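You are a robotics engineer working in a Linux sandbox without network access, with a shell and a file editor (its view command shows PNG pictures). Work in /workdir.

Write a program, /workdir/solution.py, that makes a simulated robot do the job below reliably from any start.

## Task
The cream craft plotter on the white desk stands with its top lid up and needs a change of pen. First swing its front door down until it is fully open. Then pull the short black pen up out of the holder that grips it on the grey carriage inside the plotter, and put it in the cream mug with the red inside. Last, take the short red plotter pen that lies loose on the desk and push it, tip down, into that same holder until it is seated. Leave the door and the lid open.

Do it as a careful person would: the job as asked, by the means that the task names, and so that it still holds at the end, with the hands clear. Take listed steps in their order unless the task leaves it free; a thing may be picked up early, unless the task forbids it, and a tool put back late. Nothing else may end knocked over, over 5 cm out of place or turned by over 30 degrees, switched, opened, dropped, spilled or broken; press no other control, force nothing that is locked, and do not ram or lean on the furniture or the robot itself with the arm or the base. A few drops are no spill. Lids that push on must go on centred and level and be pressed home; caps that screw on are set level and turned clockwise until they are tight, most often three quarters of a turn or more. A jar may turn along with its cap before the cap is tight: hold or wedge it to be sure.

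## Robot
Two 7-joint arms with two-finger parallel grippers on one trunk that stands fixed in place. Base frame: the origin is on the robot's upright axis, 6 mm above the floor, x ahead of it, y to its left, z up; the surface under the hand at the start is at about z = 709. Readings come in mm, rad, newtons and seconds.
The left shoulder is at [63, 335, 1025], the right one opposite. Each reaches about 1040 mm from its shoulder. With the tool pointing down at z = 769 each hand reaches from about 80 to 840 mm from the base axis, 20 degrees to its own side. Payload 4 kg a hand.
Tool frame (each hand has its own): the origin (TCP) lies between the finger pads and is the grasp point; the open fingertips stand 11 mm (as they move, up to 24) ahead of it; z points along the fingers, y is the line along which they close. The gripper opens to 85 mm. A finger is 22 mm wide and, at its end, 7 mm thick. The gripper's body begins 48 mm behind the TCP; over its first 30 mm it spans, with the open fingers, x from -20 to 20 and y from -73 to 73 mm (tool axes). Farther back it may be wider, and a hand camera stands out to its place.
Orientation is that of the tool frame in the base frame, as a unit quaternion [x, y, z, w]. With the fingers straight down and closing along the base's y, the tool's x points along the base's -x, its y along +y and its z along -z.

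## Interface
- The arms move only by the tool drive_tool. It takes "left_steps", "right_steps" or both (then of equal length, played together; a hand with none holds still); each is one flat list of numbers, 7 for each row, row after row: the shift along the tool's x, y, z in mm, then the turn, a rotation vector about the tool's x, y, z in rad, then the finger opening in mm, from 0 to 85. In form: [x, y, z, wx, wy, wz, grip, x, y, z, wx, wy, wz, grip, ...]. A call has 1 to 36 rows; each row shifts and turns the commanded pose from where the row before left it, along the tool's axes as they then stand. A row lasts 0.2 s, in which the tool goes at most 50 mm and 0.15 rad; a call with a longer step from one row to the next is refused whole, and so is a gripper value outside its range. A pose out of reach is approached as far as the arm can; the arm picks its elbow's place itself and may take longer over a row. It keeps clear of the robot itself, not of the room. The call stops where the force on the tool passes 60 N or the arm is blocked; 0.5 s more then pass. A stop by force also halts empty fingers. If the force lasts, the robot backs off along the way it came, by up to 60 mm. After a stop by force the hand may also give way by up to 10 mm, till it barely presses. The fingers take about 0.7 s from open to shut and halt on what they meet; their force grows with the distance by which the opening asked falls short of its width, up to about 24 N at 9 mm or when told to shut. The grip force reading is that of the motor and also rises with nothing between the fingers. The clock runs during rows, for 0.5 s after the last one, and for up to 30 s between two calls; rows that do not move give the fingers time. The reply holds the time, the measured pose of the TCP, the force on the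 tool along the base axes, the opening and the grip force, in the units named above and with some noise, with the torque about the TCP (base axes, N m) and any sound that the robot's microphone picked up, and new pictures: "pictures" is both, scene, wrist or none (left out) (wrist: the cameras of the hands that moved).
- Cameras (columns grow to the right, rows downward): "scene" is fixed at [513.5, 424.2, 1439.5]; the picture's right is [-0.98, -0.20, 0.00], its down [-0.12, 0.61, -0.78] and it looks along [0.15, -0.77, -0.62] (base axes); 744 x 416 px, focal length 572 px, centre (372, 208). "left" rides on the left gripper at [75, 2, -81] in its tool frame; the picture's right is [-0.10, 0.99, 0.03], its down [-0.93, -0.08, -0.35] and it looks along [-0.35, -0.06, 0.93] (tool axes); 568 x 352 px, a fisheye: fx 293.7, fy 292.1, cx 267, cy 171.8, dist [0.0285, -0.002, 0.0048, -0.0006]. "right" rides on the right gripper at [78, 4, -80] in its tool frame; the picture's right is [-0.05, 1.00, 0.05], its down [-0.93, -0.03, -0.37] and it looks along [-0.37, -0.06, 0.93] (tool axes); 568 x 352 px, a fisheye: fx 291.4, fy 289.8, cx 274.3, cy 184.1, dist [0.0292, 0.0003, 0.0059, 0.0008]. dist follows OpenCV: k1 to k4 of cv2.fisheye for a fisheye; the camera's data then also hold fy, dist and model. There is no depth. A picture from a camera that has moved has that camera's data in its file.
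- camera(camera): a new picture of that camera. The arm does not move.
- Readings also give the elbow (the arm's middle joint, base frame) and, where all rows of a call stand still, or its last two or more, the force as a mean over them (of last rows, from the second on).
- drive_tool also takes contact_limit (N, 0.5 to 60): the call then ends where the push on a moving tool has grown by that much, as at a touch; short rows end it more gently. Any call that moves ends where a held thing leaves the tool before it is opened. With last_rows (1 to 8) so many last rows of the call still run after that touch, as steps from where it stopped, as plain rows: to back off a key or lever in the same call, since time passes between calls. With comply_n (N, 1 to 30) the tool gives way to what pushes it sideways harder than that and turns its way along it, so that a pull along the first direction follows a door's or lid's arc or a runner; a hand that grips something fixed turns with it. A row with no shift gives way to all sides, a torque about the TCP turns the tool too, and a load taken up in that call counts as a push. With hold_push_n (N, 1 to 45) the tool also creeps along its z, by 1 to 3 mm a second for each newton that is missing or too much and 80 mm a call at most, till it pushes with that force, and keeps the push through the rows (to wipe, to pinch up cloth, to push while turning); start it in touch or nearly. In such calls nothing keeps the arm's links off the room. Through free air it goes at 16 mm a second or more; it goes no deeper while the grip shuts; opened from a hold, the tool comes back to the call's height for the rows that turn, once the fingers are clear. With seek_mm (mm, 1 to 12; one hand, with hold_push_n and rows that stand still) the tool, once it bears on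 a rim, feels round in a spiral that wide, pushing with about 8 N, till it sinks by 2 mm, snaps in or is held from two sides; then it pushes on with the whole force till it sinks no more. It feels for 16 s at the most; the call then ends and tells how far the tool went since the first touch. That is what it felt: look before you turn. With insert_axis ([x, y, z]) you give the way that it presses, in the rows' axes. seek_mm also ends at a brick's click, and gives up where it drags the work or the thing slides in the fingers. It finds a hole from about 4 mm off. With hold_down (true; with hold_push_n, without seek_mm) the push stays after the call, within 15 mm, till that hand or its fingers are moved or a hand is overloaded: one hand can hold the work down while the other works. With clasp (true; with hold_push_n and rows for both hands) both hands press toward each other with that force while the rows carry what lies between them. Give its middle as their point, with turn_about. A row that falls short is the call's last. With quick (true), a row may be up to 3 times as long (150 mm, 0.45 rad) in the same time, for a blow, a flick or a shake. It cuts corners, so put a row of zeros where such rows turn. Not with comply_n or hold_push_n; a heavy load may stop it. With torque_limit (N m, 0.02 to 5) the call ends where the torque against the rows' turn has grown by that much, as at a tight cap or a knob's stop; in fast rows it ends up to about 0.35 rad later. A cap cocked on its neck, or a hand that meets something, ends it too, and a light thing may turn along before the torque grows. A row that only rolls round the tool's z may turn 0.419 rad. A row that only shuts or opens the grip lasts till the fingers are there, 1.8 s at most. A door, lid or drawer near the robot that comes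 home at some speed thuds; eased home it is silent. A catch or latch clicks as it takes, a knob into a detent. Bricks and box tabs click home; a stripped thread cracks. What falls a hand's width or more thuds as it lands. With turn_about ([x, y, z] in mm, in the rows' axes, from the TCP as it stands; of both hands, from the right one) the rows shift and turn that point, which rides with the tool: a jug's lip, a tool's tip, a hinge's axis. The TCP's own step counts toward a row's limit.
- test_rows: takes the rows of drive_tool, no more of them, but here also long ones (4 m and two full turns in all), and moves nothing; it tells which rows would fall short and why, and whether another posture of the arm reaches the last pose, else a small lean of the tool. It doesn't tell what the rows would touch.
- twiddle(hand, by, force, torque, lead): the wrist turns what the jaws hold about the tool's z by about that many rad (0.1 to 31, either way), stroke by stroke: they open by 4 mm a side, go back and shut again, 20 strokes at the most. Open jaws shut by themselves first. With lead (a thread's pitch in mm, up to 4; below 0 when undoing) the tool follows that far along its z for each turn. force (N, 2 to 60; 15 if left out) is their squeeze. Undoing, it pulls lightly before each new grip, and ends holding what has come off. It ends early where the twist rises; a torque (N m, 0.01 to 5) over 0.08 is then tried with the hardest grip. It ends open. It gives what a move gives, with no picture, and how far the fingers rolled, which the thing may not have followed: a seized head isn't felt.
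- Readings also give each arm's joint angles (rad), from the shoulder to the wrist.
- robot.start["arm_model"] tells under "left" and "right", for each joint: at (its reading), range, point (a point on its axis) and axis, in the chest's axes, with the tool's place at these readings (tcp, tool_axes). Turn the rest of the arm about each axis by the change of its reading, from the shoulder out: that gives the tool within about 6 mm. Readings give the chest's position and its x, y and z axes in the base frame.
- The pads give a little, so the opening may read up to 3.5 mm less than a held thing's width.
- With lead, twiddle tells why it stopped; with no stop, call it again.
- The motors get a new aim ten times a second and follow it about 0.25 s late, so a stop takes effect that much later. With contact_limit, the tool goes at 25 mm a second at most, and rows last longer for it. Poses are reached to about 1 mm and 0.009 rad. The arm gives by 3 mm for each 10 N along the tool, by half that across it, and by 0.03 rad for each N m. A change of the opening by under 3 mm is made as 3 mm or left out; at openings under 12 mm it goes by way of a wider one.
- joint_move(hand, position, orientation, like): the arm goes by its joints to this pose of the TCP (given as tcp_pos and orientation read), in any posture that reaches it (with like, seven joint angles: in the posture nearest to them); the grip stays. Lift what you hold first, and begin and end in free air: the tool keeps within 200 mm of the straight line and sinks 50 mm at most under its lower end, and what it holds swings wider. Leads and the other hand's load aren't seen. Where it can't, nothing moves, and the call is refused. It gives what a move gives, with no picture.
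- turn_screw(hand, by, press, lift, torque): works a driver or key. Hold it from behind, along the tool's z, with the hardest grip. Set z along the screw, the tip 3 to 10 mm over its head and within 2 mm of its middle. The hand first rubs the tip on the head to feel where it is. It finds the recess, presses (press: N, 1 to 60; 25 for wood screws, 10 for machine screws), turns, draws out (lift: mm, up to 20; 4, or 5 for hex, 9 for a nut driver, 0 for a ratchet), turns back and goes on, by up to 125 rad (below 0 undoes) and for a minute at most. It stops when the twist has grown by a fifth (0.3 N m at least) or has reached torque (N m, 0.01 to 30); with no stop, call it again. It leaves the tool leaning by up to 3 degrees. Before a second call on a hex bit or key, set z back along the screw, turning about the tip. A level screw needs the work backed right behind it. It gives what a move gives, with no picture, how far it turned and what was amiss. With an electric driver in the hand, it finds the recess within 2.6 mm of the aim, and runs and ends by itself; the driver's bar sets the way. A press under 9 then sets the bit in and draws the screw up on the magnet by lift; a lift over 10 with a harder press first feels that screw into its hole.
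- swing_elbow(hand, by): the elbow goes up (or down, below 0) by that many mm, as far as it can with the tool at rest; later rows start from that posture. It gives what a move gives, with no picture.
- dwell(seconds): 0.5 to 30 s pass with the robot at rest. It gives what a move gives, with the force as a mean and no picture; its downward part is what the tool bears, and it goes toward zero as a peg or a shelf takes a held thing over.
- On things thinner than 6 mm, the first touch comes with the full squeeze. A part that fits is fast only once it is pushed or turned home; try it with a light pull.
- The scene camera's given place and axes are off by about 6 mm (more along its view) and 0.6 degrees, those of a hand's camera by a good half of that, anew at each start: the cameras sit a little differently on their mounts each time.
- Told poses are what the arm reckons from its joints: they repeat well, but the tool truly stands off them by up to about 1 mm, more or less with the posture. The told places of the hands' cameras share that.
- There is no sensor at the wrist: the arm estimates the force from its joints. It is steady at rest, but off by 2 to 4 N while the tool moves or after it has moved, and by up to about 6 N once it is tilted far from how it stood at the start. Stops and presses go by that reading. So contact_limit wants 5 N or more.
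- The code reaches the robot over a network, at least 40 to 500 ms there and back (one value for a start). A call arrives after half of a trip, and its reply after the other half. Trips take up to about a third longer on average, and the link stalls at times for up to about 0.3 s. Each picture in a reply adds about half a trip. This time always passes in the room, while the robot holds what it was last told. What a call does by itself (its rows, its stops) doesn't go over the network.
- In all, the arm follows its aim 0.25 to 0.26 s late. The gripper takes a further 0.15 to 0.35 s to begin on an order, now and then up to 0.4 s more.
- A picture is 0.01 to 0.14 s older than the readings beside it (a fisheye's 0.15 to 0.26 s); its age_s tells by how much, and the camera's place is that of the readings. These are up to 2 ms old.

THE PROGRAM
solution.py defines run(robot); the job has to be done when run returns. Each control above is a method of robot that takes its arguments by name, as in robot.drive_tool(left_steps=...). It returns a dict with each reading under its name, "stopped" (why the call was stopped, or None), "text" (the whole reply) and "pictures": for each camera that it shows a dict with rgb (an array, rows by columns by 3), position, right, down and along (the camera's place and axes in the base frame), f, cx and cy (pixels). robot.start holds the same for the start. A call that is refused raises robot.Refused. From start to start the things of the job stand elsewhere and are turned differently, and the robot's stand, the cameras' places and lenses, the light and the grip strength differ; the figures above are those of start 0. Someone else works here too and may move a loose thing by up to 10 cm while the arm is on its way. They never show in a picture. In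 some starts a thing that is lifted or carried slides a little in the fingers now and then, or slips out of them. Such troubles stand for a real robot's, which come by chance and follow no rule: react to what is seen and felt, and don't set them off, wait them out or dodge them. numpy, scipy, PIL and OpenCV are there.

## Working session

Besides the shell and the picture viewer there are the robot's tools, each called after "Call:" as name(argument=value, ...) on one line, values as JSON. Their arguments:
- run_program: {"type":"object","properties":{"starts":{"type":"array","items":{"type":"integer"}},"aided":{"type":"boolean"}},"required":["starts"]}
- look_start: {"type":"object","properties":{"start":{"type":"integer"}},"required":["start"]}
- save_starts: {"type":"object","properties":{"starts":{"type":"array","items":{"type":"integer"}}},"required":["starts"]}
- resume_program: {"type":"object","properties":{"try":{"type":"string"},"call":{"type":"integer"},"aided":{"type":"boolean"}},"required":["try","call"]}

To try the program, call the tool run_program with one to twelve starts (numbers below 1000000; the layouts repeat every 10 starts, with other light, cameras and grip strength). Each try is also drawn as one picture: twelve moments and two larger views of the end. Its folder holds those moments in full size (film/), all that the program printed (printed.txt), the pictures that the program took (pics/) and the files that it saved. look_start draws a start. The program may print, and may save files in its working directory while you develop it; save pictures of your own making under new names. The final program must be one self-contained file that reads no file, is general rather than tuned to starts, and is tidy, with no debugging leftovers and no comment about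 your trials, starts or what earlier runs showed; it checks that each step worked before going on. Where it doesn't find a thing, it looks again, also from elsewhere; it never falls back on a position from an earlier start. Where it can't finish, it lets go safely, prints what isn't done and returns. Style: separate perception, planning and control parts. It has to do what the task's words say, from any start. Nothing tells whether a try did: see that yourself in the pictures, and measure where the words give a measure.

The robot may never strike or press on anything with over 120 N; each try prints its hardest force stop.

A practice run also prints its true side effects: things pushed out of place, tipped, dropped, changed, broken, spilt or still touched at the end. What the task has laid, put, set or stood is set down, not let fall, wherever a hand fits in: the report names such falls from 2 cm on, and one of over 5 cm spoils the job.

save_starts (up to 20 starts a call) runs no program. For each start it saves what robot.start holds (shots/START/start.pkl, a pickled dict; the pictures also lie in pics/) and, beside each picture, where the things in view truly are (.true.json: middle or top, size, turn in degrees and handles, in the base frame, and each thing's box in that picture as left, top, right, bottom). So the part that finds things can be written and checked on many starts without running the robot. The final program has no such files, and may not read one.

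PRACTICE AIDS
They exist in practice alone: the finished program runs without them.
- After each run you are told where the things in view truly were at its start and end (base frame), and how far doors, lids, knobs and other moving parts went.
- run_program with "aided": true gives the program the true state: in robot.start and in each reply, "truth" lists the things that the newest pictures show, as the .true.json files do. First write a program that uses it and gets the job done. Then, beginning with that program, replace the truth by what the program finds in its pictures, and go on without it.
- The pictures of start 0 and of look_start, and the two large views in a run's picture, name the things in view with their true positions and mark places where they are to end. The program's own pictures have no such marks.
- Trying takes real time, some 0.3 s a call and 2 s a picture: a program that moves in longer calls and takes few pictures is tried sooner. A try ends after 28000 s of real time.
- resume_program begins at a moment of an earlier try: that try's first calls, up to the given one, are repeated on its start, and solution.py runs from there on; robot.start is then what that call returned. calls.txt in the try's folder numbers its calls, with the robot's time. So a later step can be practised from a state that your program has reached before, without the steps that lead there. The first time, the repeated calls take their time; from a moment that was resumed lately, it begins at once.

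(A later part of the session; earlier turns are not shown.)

View /workdir/dev/o.png

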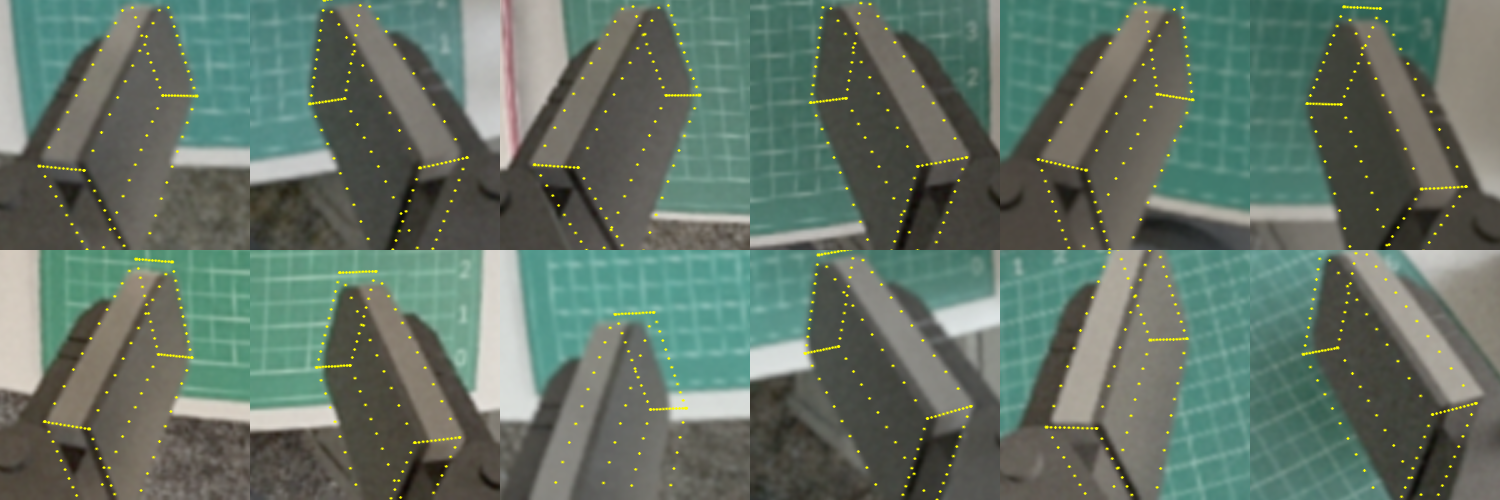

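```bash
cd /workdir && ls && wc -l src/*.py dev/*.py && cat src/p0_geometry.py src/p1_vision.py
```

```text
__pycache__
dev
pics
runs
shots
solution.py
src
start0
  131 src/p0_geometry.py
  220 src/p1_vision.py
   83 src/p2_things.py
   44 src/p3_planning.py
   87 src/p4_control.py
   32 dev/cam.py
   34 dev/collect.py
   38 dev/common.py
   11 dev/door1.py
   17 dev/grip.py
   33 dev/hooks.py
   58 dev/lib0.py
   14 dev/mont.py
   15 dev/t.py
   17 dev/tab.py
  834 total
"""Change the pen of a craft plotter with a two-armed robot.

The parts are: geometry, perception, planning, control and the job itself.
Lengths are in mm, angles in rad and forces in N, in the base frame unless said otherwise.
"""
import itertools
from dataclasses import dataclass, replace

import cv2
import numpy as np
from scipy.optimize import least_squares
from scipy.spatial.transform import Rotation

# ======================================================================================
# Geometry
# ======================================================================================

DEG = np.pi / 180
UP = np.array([0.0, 0.0, 1.0])


class Failure(Exception):
    """A step of the job can't be done."""


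def unit(v):
    v = np.asarray(v, float)
    return v / (np.linalg.norm(v, axis=-1, keepdims=True) + 1e-12)


def wrap(angle):
    return (angle + np.pi) % (2 * np.pi) - np.pi


def heading(yaw):
    return np.array([np.cos(yaw), np.sin(yaw), 0.0])


def yaw_of(v):
    return np.arctan2(v[1], v[0])


def rotation(vector):
    return Rotation.from_rotvec(vector).as_matrix()


def rotation_vector(matrix):
    return Rotation.from_matrix(matrix).as_rotvec()


def swing(a, b):
    """The smallest rotation, as a vector, that takes direction a to direction b."""
    axis = np.cross(a, b)
    return unit(axis) * np.arctan2(np.linalg.norm(axis), a @ b)


def axes(z, x):
    """Right-handed axes with the given z, and with x as near as can be to the given x."""
    z = unit(z)
    x = unit(x - z * (z @ x))
    return np.column_stack([x, np.cross(z, x), z])


def aim(yaw, dip, roll=0.0):
    """Tool axes with the fingers toward yaw, dip below level; unrolled, the camera is on top."""
    ahead = heading(yaw)
    upright = axes(ahead * np.cos(dip) - UP * np.sin(dip), ahead * np.sin(dip) + UP * np.cos(dip))
    return upright @ rotation(UP * roll)


@dataclass(frozen=True)
class Pose:
    R: np.ndarray
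    p: np.ndarray

    def world(self, points):
        return np.asarray(points, float) @ self.R.T + self.p

    def local(self, points):
        return (np.asarray(points, float) - self.p) @ self.R

    def shifted(self, by):
        return Pose(self.R, self.p + by)

    def inverse(self):
        return Pose(self.R.T, -self.p @ self.R)

    def __matmul__(self, other):
        return Pose(self.R @ other.R, self.world(other.p))


def level_pose(x, y, z, yaw):
    return Pose(rotation(UP * yaw), np.array([x, y, z], float))


def placing(R, tool_point, place):
    """The pose with axes R that brings a point given in the tool frame to a place."""
    return Pose(R, place - R @ np.asarray(tool_point, float))


def box(xs, ys, zs):
    return np.array(list(itertools.product(xs, ys, zs)), float)


def ring(radius, z, count=24):
    t = np.arange(count) * 2 * np.pi / count
    return np.column_stack([radius * np.cos(t), radius * np.sin(t), np.full(count, z)])


def knuckle(opening):
    """The y and z, in the tool frame, of the joint that carries a finger."""
    y = opening / 2 + 7.5
    return y, np.sqrt(57.5**2 - (y - 13.2) ** 2) - 77.5


def finger_solids(opening):
    """The two pads and then their links, as convex solids in the tool frame."""
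    y, z = knuckle(opening)

    def link(half_width, radius, *joints):
        return np.vstack([ring(radius, x, 8)[:, [2, 0, 1]] + [0, *joint]
                          for x in (-half_width, half_width) for joint in joints])

    side = [box((-11, 11), (y - 7.5, y - 1), (z + 7, z + 44.5)),
            link(7.5, 2, (y + 2, z + 35), (y + 2, z), (y + 7, z)),
            link(7.5, 6, (y, z), (y + 18, z - 6.5)),
            link(19.5, 6, (y, z), (13.2, -77.5)),
            link(13.5, 6, (y + 18, z - 6.5), (57 + opening / 17, -64 - opening / 3.6))]
    return [solid * [1, sign, 1] for solid in side for sign in (1, -1)]


# ======================================================================================
# Perception: cameras and outline fitting
# ======================================================================================


class View:
    """One picture with its camera's pose and lens; tool and opening are those of its hand."""

    def __init__(self, picture, tool=None, opening=None):
        u, _, vt = np.linalg.svd(np.column_stack([picture[k] for k in ("right", "down", "along")]))
        self.told = self.pose = Pose(u @ vt, np.array(picture["position"], float))
        self.tool, self.opening = tool, opening
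        self.rgb = cv2.GaussianBlur(np.asarray(picture["rgb"], np.float32), (0, 0), 0.7)
        self.focal = np.array([picture["f"], picture.get("fy", picture["f"])], float)
        self.centre = np.array([picture["cx"], picture["cy"]], float)
        self.angles = np.linspace(0, 1.45, 1500)
        if picture.get("model") == "fisheye":
            self.radii = self.angles * np.polyval([*picture["dist"][::-1], 1], self.angles**2)
        else:
            self.radii = np.tan(self.angles)
        self.channels = {}

    def correct(self, error):
        """Allow for the mount's error: a shift and a rotation vector in the camera's axes."""
        self.pose = self.told @ Pose(rotation(error[3:]), error[:3])
        return self

    def project(self, points):
        q = self.pose.local(points)
        off_axis = np.hypot(q[..., 0], q[..., 1]) + 1e-9
        radius = np.interp(np.arctan2(off_axis, q[..., 2]), self.angles, self.radii)
        return q[..., :2] * (radius / off_axis)[..., None] * self.focal + self.centre

    def shows(self, pixels, margin=2):
        size = np.array(self.rgb.shape[1::-1])
        return np.all((pixels >= margin) & (pixels <= size - 1 - margin), axis=-1)

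    def sample(self, channel, pixels):
        """A channel's values at pixels, an array of rows by columns by 2."""
        if channel not in self.channels:
            self.channels[channel] = channel(self.rgb).astype(np.float32)
        return cv2.remap(self.channels[channel], pixels.astype(np.float32), None,
                         cv2.INTER_LINEAR, borderMode=cv2.BORDER_REPLICATE)


def greenness(rgb):
    """High on the blue-green of the cutting mat, low on greys, cream and yellow-green."""
    r, g, b = np.moveaxis(rgb, -1, 0)
    return np.minimum(np.minimum(g - r, 3 * (b - r) + 0.2 * g), 6 * (g - b) + 0.3 * g) / (g + 15)


def redness(rgb):
    """High on pure red, low on pink, orange, brown and everything pale."""
    r, g, b = np.moveaxis(rgb, -1, 0)
    return (r - np.maximum(g, b)) / (r + 20)


def red_excess(rgb):
    return (rgb[..., 0] - rgb[..., 1:].mean(-1)) / 150


def lightness(rgb):
    return np.sqrt(rgb.mean(-1) / 40)


class Cone:
    """The directions in which an eye sees a convex solid."""

    def __init__(self, eye, solid):
        self.eye = eye
        rays = unit(solid - eye)
        flat = rays @ axes(rays.mean(0), np.array([0.61, 0.7, 0.37]))
        flat = flat[:, :2] / np.maximum(flat[:, 2:], 0.02)
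        self.first = cv2.convexHull((1000 * flat).astype(np.float32), returnPoints=False)[:, 0]
        self.second = np.roll(self.first, -1)
        sides = np.cross(rays[self.second], rays[self.first])
        self.spans = np.arctan2(np.linalg.norm(sides, axis=1),
                                np.sum(rays[self.first] * rays[self.second], axis=1))
        self.outward = unit(sides)

    def covers(self, points, margin=0.0):
        return np.all(unit(points - self.eye) @ self.outward.T < margin, axis=-1)


def in_sight(view, points, hiders=(), margin=0.012):
    """Which points the view shows, clear of its own fingers and of the hiding solids."""
    hiders = list(hiders)
    if view.tool is not None:
        hiders += [view.tool.world(solid) for solid in finger_solids(view.opening)]
    seen = view.shows(view.project(points))
    for solid in hiders:
        seen &= ~Cone(view.pose.p, solid).covers(points, margin)
    return seen


@dataclass
class Model:
    """A thing as a union of convex solids that depends on some parameters, and its look."""
    solids: object        # parameters -> list of vertex arrays
    channel: object       # rgb -> the values in which the thing stands out
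    contrast: float       # the least step at its outline, below 0 if it is the darker side
    hiders: tuple = ()    # solids that may stand before it
    spacing: float = 3.0  # pixels between the points of its outline


class Outline:
    """Points along the outline of a model in one view, tied to the model's vertices."""

    def __init__(self, view, model, params):
        self.view, self.model = view, model
        solids = model.solids(params)
        vertices = np.vstack(solids)
        cones = [Cone(view.pose.p, solid) for solid in solids]
        parts, base = [], 0
        for solid, cone in zip(solids, cones):
            ends = np.cumsum(cone.spans)
            at = np.arange(0.001, ends[-1], model.spacing / view.focal[0])
            side = np.searchsorted(ends, at)
            share = (ends[side] - at) / (cone.spans[side] + 1e-12)
            mix = np.zeros((len(at), len(vertices)))
            mix[np.arange(len(at)), base + cone.first[side]] = share
            mix[np.arange(len(at)), base + cone.second[side]] = 1 - share
            outer = np.ones(len(at), bool)
            for other in cones:
                if other is not cone:
                    outer &= ~other.covers(mix @ vertices, 0.004)
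            parts.append((mix[outer], cone.outward[side][outer]))
            base += len(solid)
        mix, outward = (np.vstack(column) for column in zip(*parts))
        points = mix @ vertices
        seen = in_sight(view, points, model.hiders)
        self.mix, self.points = mix[seen], points[seen]
        self.normals = unit(view.project(self.points + outward[seen]) - view.project(self.points))
        self.share_in_sight = seen.sum() / max(len(seen), 1)

    def agreement(self, shifts, width):
        """For each shift of the model, the mean step across its outline, from -1 to 1."""
        pixels = self.view.project(self.points + shifts[:, None])
        inside, outside = (self.view.sample(self.model.channel, pixels + side * self.normals)
                           for side in (-width, width))
        step = np.tanh((inside - outside) / (4 * self.model.contrast))
        return np.mean(step * self.view.shows(pixels), axis=1)

    def snap(self, reach):
        """Find the best edge within reach pixels of each point, and how far to trust it."""
        blur = max(0.7, reach / 8)
        offsets = np.arange(-reach - 3, reach + 3.1, 0.5)
        pixels = self.view.project(self.points)
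        across = pixels[:, None] + offsets[:, None] * self.normals[:, None]
        along = (self.normals[:, ::-1] * [1, -1])[:, None]
        profile = np.mean([self.view.sample(self.model.channel, across + k * along)
                           for k in (-1, 0, 1)], axis=0)
        profile = cv2.GaussianBlur(profile, (0, 1), 2 * blur)
        step = -np.gradient(profile, 0.5, axis=1) * (2.5 + 2 * blur) / self.model.contrast
        peak = (step >= np.roll(step, 1, 1)) & (step > np.roll(step, -1, 1))
        nearness = np.exp(-((offsets / reach) ** 2)) * (abs(offsets) <= reach)
        merit = np.sqrt(np.maximum(step, 0)) * peak * nearness
        rows, best = np.arange(len(step)), np.clip(merit.argmax(1), 1, len(offsets) - 2)
        low, top, high = (step[rows, best + k] for k in (-1, 0, 1))
        fine = np.clip((high - low) / (2 * (2 * top - low - high) + 1e-9), -1, 1)
        self.edges = pixels + (offsets[best] + 0.5 * fine)[:, None] * self.normals
        self.trust = np.clip(top / 2, 0, 1) * (merit[rows, best] > 0)

    def misses(self, vertices):
        return np.sum((self.view.project(self.mix @ vertices) - self.edges) * self.normals, axis=1)


def outlines(views, model, params):
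    found = [Outline(view, model, params) for view in views]
    return [outline for outline in found if len(outline.points) > 4]


def search(views, model, params, shifts, width):
    """How well the model's outline agrees with the views, for each of the shifts."""
    scores = [outline.agreement(shifts, width) for outline in outlines(views, model, params)]
    return np.sum(scores, axis=0) / len(views) + np.zeros(len(shifts))


def fit(views, model, guess, spread, reaches=(8, 4, 2, 2), prior=None):
    """Move the parameters until the model's outline lies on the edges in the views.

    The spread tells how far each parameter may be from its prior value, which is the guess
    unless given. Returns the parameters and the share of the outline that lies on an edge.
    """
    prior = np.array(guess if prior is None else prior, float)
    spread = np.maximum(spread, 1e-6)
    scaled = (guess - prior) / spread

    def residuals(x):
        vertices = np.vstack(model.solids(prior + x * spread))
        miss = np.concatenate([outline.misses(vertices) for outline in found]) / tolerance
        return np.concatenate([trust * np.sign(miss) * np.sqrt(np.log1p(miss**2)), 2 * x])

    for reach in reaches:
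        found = outlines(views, model, prior + scaled * spread)
        if not found:
            return prior + scaled * spread, 0.0
        for outline in found:
            outline.snap(reach)
        trust, tolerance = np.concatenate([outline.trust for outline in found]), reach / 4
        scaled = least_squares(residuals, scaled, max_nfev=12, xtol=1e-4).x
    params = prior + scaled * spread
    vertices = np.vstack(model.solids(params))
    miss = np.concatenate([outline.misses(vertices) for outline in found])
    return params, float(np.mean((abs(miss) < 1.5) & (trust >= 0.5)))


def level_grid(centre, reach, step):
    """A level square of points round a centre, as rows by columns by 3."""
    x, y = np.meshgrid(*[np.arange(-reach, reach + step / 2, step)] * 2)
    return np.stack([x, y, np.zeros_like(x)], axis=-1) + centre


def patches(mask, least):
    """The connected parts of a mask that have at least so many cells, largest first."""
    count, labels, stats, _ = cv2.connectedComponentsWithStats(mask.astype(np.uint8))
    order = sorted(range(1, count), key=lambda i: -stats[i, cv2.CC_STAT_AREA])
    return [labels == i for i in order if stats[i, cv2.CC_STAT_AREA] >= least]
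```

```bash
cd /workdir && cat src/p2_things.py src/p3_planning.py src/p4_control.py dev/hooks.py dev/common.py dev/build.sh
```

```text
# ======================================================================================
# Perception: the things of the job
# ======================================================================================

MAT_THICKNESS = 2.0


@dataclass(frozen=True)
class Mat:
    """The cutting mat before the plotter. Its frame is on the desk, x pointing to the wall."""
    frame: Pose
    depth: float
    width: float

    @property
    def params(self):
        return np.array([*self.frame.p, yaw_of(self.frame.R[:, 0]), self.depth, self.width])


def mat_solids(params):
    depth, width = params[4:6]
    return [level_pose(*params[:4]).world(
        box((-depth / 2, depth / 2), (-width / 2, width / 2), (0, MAT_THICKNESS)))]


def find_mat(views):
    """Find the mat at the height at which the views agree best on where it is green."""
    best = (0.0, None, None)
    for height in np.arange(620.0, 801.0, 10.0):
        grid = level_grid(np.array([650.0, 100.0, height]), 640, 8.0)
        pixels = [view.project(grid) for view in views]
        votes = sum((view.sample(greenness, at) > 0.2) & view.shows(at)
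                    for view, at in zip(views, pixels))
        for patch in patches(votes > 0, 400)[:1]:
            if votes[patch].mean() > best[0]:
                best = (votes[patch].mean(), grid[patch], height)
    if best[1] is None:
        return None
    corners = cv2.boxPoints(cv2.minAreaRect(best[1][:, :2].astype(np.float32)))
    short, long = sorted((corners[1] - corners[0], corners[2] - corners[1]), key=np.linalg.norm)
    middle = corners.mean(0)
    guess = [*middle, best[2], yaw_of(short * np.sign(short @ middle)),
             np.linalg.norm(short), np.linalg.norm(long)]
    params, _ = fit(views, Model(mat_solids, greenness, 0.1, spacing=6), guess,
                    [40, 40, 30, 0.2, 40, 40], reaches=(24, 16, 12))
    plausible = 180 < params[4] < 370 and 1.1 * params[4] < params[5] < 540
    return Mat(level_pose(*params[:4]), *params[4:]) if plausible else None


def calibrate(views, mat):
    """Fit the mat and the error of a hand camera's mount to that hand's views of the mat.

    Returns the mat, the error, and the share of the mat's outline that lies on an edge.
    """
    model = Model(mat_solids, greenness, 0.1, spacing=5)
    prior = np.concatenate([mat.params, np.zeros(7)])
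    spread = np.array([30, 30, 30, 0.1, 30, 30] + [3.5] * 3 + [0.006] * 3 + [0.5])
    scaled = np.zeros(len(prior))

    def misses(x):
        params = prior + x * spread
        for view in views:
            view.correct(params[6:12])
        halo = params[12]
        return np.concatenate([outline.misses(mat_solids(params)[0]) for outline in found]) + halo

    def residuals(x):
        miss = misses(x) / (reach / 4)
        return np.concatenate([trust * np.sign(miss) * np.sqrt(np.log1p(miss**2)), 2 * x])

    for reach in (24, 16, 8, 4, 2, 2):
        found = outlines(views, model, prior + scaled * spread)
        if not found:
            return mat, np.zeros(6), 0.0
        for outline in found:
            outline.snap(reach)
        trust = np.concatenate([outline.trust for outline in found])
        scaled = least_squares(residuals, scaled, max_nfev=15).x
        on_edge = np.mean((abs(misses(scaled)) < 1.5) & (trust >= 0.5))
    params = prior + scaled * spread
    return Mat(level_pose(*params[:4]), *params[4:6]), params[6:12], on_edge


# ======================================================================================
# Planning
# ======================================================================================

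NEUTRAL = aim(0.0, 60 * DEG)


def untwisted(direction):
    """Tool axes that point along a direction, reached from the neutral ones with no roll."""
    return rotation(swing(NEUTRAL[:, 2], direction)) @ NEUTRAL


def twist_of(R):
    return yaw_of(untwisted(R[:, 2]).T @ R[:, 0])


class Arm:
    """What an arm can reach, and how its camera sits on the tool."""

    def __init__(self, model, chest, mount):
        points, tool_axes = np.array(model["point"]), np.array(model["tool_axes"]).T
        self.shoulder = chest.world(points[1])
        self.span = np.linalg.norm(points[3] - points[1]) + np.linalg.norm(points[5] - points[3])
        self.hand_length = np.linalg.norm(model["tcp"] - points[5])
        last_joint = model["at"][6] * np.sign(model["axis"][6] @ tool_axes[:, 2])
        self.mid_twist = wrap(twist_of(chest.R @ tool_axes) - last_joint)
        self.side = np.sign(self.shoulder[1])
        self.mount = mount

    def twist(self, R):
        """The tool's roll from the middle of the wrist's range."""
        return wrap(twist_of(R) - self.mid_twist)

    def between(self, a, b, share):
        """A pose on the way from a to b, rolling round the side that the wrist allows."""
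        direction = rotation(share * swing(a.R[:, 2], b.R[:, 2])) @ a.R[:, 2]
        roll = self.mid_twist + (1 - share) * self.twist(a.R) + share * self.twist(b.R)
        return Pose(untwisted(direction) @ rotation(UP * roll), a.p + share * (b.p - a.p))

    def looking(self, R, target, distance):
        """The pose with axes R from which the camera has the target in its middle."""
        return placing(R, self.mount.world([0, 0, distance]), target)


# ======================================================================================
# Control
# ======================================================================================

MAX_ROWS = 36
MAX_TURN = 0.13
WIDE_OPEN = 85.0


class Rig:
    """The robot, with its newest readings and its two hands."""

    def __init__(self, robot):
        self.robot = robot
        self.readings = dict(robot.start)
        self.hands = [Hand(self, "left"), Hand(self, "right")]

    def call(self, control, **arguments):
        reply = getattr(self.robot, control)(**arguments)
        self.readings.update(reply)
        return reply

    def look(self):
        return View(self.call("camera", camera="scene")["pictures"]["scene"])


class Hand:
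    """The moves, the readings and the camera of one hand."""

    def __init__(self, rig, name):
        self.rig, self.name = rig, name
        self.grip = WIDE_OPEN
        self.mount_error = np.zeros(6)
        start = rig.readings
        chest = Pose(np.array(start["chest axes"]).T, np.array(start["chest position"]))
        mount = self.pose.inverse() @ View(start["pictures"][name]).pose
        self.arm = Arm(start["arm_model"][name], chest, mount)

    def reading(self, what):
        return self.rig.readings[f"{self.name}_{what}"]

    @property
    def pose(self):
        return Pose(Rotation.from_quat(self.reading("orientation")).as_matrix(),
                    np.array(self.reading("tcp_pos"), float))

    @property
    def opening(self):
        return float(self.reading("opening"))

    def look(self):
        picture = self.rig.call("camera", camera=self.name)["pictures"][self.name]
        return View(picture, self.pose, self.opening).correct(self.mount_error)

    def rows(self, targets, speed):
        """Rows of drive_tool that lead through the target poses at so many mm a second."""
        poses = [self.pose]
        for target in targets:
            start = poses[-1]
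            probes = [self.arm.between(start, target, share).R for share in np.linspace(0, 1, 7)]
            turn = 6 * max(np.linalg.norm(rotation_vector(a.T @ b))
                           for a, b in zip(probes, probes[1:]))
            count = int(max(np.linalg.norm(target.p - start.p) / (0.2 * speed), turn / MAX_TURN))
            poses += [self.arm.between(start, target, share)
                      for share in np.linspace(0, 1, count + 2)[1:]]
        return [[*a.local(b.p), *rotation_vector(a.R.T @ b.R), self.grip]
                for a, b in zip(poses, poses[1:])]

    def still_rows(self, count):
        return [[0, 0, 0, 0, 0, 0, self.grip]] * count

    def drive(self, rows, **options):
        """Play the rows; tell whether all of them ran."""
        for first in range(0, len(rows), MAX_ROWS):
            steps = [float(v) for row in rows[first:first + MAX_ROWS] for v in row]
            if self.rig.call("drive_tool", **{f"{self.name}_steps": steps}, **options)["stopped"]:
                return False
        return True

    def move(self, *targets, speed=180.0):
        self.drive(self.rows(targets, speed) + self.still_rows(1))

    def set_jaws(self, opening):
        self.grip = opening
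        self.drive(self.still_rows(3))




# ---- dev hooks ----
import pickle as _pk
np.set_printoptions(precision=2, suppress=True, linewidth=170)
TRUTH = {}; PENS = []; TAG = ['x']; _N = [0]
def _note(r):
    PENS[:] = [t for t in r.get('truth') or [] if t['name'] == 'plotter pen'] or PENS
    for t in r.get('truth') or []:
        TRUTH[t['name'] + (('_up' if t['tilt'] < 30 else '_flat') if t['name'] == 'plotter pen' else '')] = t
_KNOWN = ('time_s','tcp_pos','orientation','contact_force','ft_torque','opening','grip_force','joint angles','elbow','chest position','chest axes','mean force')
_call = Rig.call
def _logged(self, control, **kw):
    import sys
    if not _N[0]:
        _N[0] = 1; _note(self.robot.start); _pk.dump(dict(self.robot.start), open('start.pkl', 'wb'))
    r = _call(self, control, **kw); _note(r); s = self.readings
    f = sys._getframe(1); names = []
    while f is not None and f.f_code.co_name != 'run':
        if f.f_code.co_name not in ('drive', 'look', '<listcomp>', '<genexpr>'): names.append(f.f_code.co_name)
        f = f.f_back
    if control == 'camera':
        c = kw['camera']; h = [h for h in self.hands if h.name == c]
        tag = TAG[0] if TAG[0] != 'x' else '-'.join(names[:2][::-1])
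        _pk.dump({'pic': r['pictures'][c], 'cam': c, 'state': {k: v for k, v in s.items() if k not in ('pictures', 'arm_model', 'truth')}, 'T': dict(TRUTH), 'pens': list(PENS), 'err': h[0].mount_error if h else None}, open(f'v{_N[0]:03d}_{tag}.pkl', 'wb'))
        print(f'  #{_N[0]} pic {c} {tag}')
    elif control != 'test_rows':
        h = kw.get('hand') or ('left' if 'left_steps' in kw else 'right')
        extra = [l for l in r['text'].split('\n') if 'joints allow' not in l and l.split(':')[0].replace('left_', '').replace('right_', '') not in _KNOWN]
        print(f"  #{_N[0]} t={s['time_s']:.0f} {h[0]} {'<'.join(names[:3])} p={s[h+'_tcp_pos']} F={s[h+'_contact_force']} o={s[h+'_opening']} ez={s[h+'_elbow'][2]:.0f} q={np.round(s[h+'_joint angles'],1).tolist()}", *['!! ' + e for e in extra])
    _N[0] += 1
    return r
Rig.call = _logged
import sys,pickle,json,glob,time,os
for _f in sorted(glob.glob('/workdir/src/p*.py')): exec(compile(open(_f).read(),_f,'exec'))
np.set_printoptions(precision=2, suppress=True, linewidth=170)
def name(t):
    n=t['name']
    return n+('_up' if t['tilt']<30 else '_flat') if n=='plotter pen' else n
def shot(s):
    st=pickle.load(open(f'/workdir/shots/{s}/start.pkl','rb')); T={}
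    for f in glob.glob(f'/workdir/shots/{s}/pics/*.true.json'):
        for t in json.load(open(f))['things']: T[name(t)]=t
    V={c:View(p,*(() if c=='scene' else (Pose(Rotation.from_quat(st[c+'_orientation']).as_matrix(),np.array(st[c+'_tcp_pos'])),st[c+'_opening']))) for c,p in st['pictures'].items()}
    return st,V,T
SHOTS=sorted(int(os.path.basename(d)) for d in glob.glob('/workdir/shots/*'))
def draw(view,sets,k=2,crop=None,gamma=0.75):
    im=cv2.resize((255*(np.clip(view.rgb[:,:,::-1],0,255)/255.)**gamma).astype(np.uint8),None,fx=k,fy=k,interpolation=cv2.INTER_CUBIC)
    for pts,col in zip(sets,[(0,255,255),(255,0,255),(255,255,0),(0,255,0)]*5):
        for u in view.project(pts): cv2.circle(im,(int(((u[0]+.5)*k-.5)*16),int(((u[1]+.5)*k-.5)*16)),12,col,-1,cv2.LINE_AA,4)
    if crop is not None:
        if len(crop)==3:
            c=view.project(crop[0]); w,h=crop[1:]; x=int(np.clip(c[0]-w/2,0,view.rgb.shape[1]-w)); y=int(np.clip(c[1]-h/2,0,view.rgb.shape[0]-h)); crop=(x,y,x+w,y+h)
        im=im[int(crop[1]*k):int(crop[1]*k)+int((crop[3]-crop[1])*k),int(crop[0]*k):int(crop[0]*k)+int((crop[2]-crop[0])*k)]
    return im
def sheet(ims,cols,f='/workdir/dev/o.png'):
    h=max(i.shape[0] for i in ims); w=max(i.shape[1] for i in ims)
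    ims=[cv2.copyMakeBorder(i,0,h-i.shape[0],0,w-i.shape[1],cv2.BORDER_CONSTANT) for i in ims]
    while len(ims)%cols: ims.append(ims[0]*0)
    cv2.imwrite(f,np.vstack([np.hstack(ims[i:i+cols]) for i in range(0,len(ims),cols)]))
def load(f,err=None):
    d=pickle.load(open(f,'rb')); c=d['cam']; s=d['state']
    v=View(d['pic']) if c=='scene' else View(d['pic'],Pose(Rotation.from_quat(s[c+'_orientation']).as_matrix(),np.array(s[c+'_tcp_pos'])),s[c+'_opening'])
    if err is None: err=d.get('err')
    if err is not None and c!='scene': v.correct(err)
    v.T=d['T']; v.d=d; v.cam=c; v.file=f; return v
def loads(run,tag,err=None): return [load(f,err) for f in sorted(glob.glob(f'{run}/v*_{tag}.pkl'))]
def start_views(run):
    st=pickle.load(open(run+'/start.pkl','rb'))
    return [View(p,*(() if c=='scene' else (Pose(Rotation.from_quat(st[c+'_orientation']).as_matrix(),np.array(st[c+'_tcp_pos'])),st[c+'_opening']))) for c,p in st['pictures'].items()]
def runs(pat): return sorted(glob.glob('/workdir/runs/'+pat),key=lambda r:(r.split('_start')[0],int(r.split('start')[-1].split('_')[0])))
#!/bin/bash
cd /workdir; cat src/p*.py "$@" > solution.py; python3 -m py_compile solution.py; wc -l solution.py
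```

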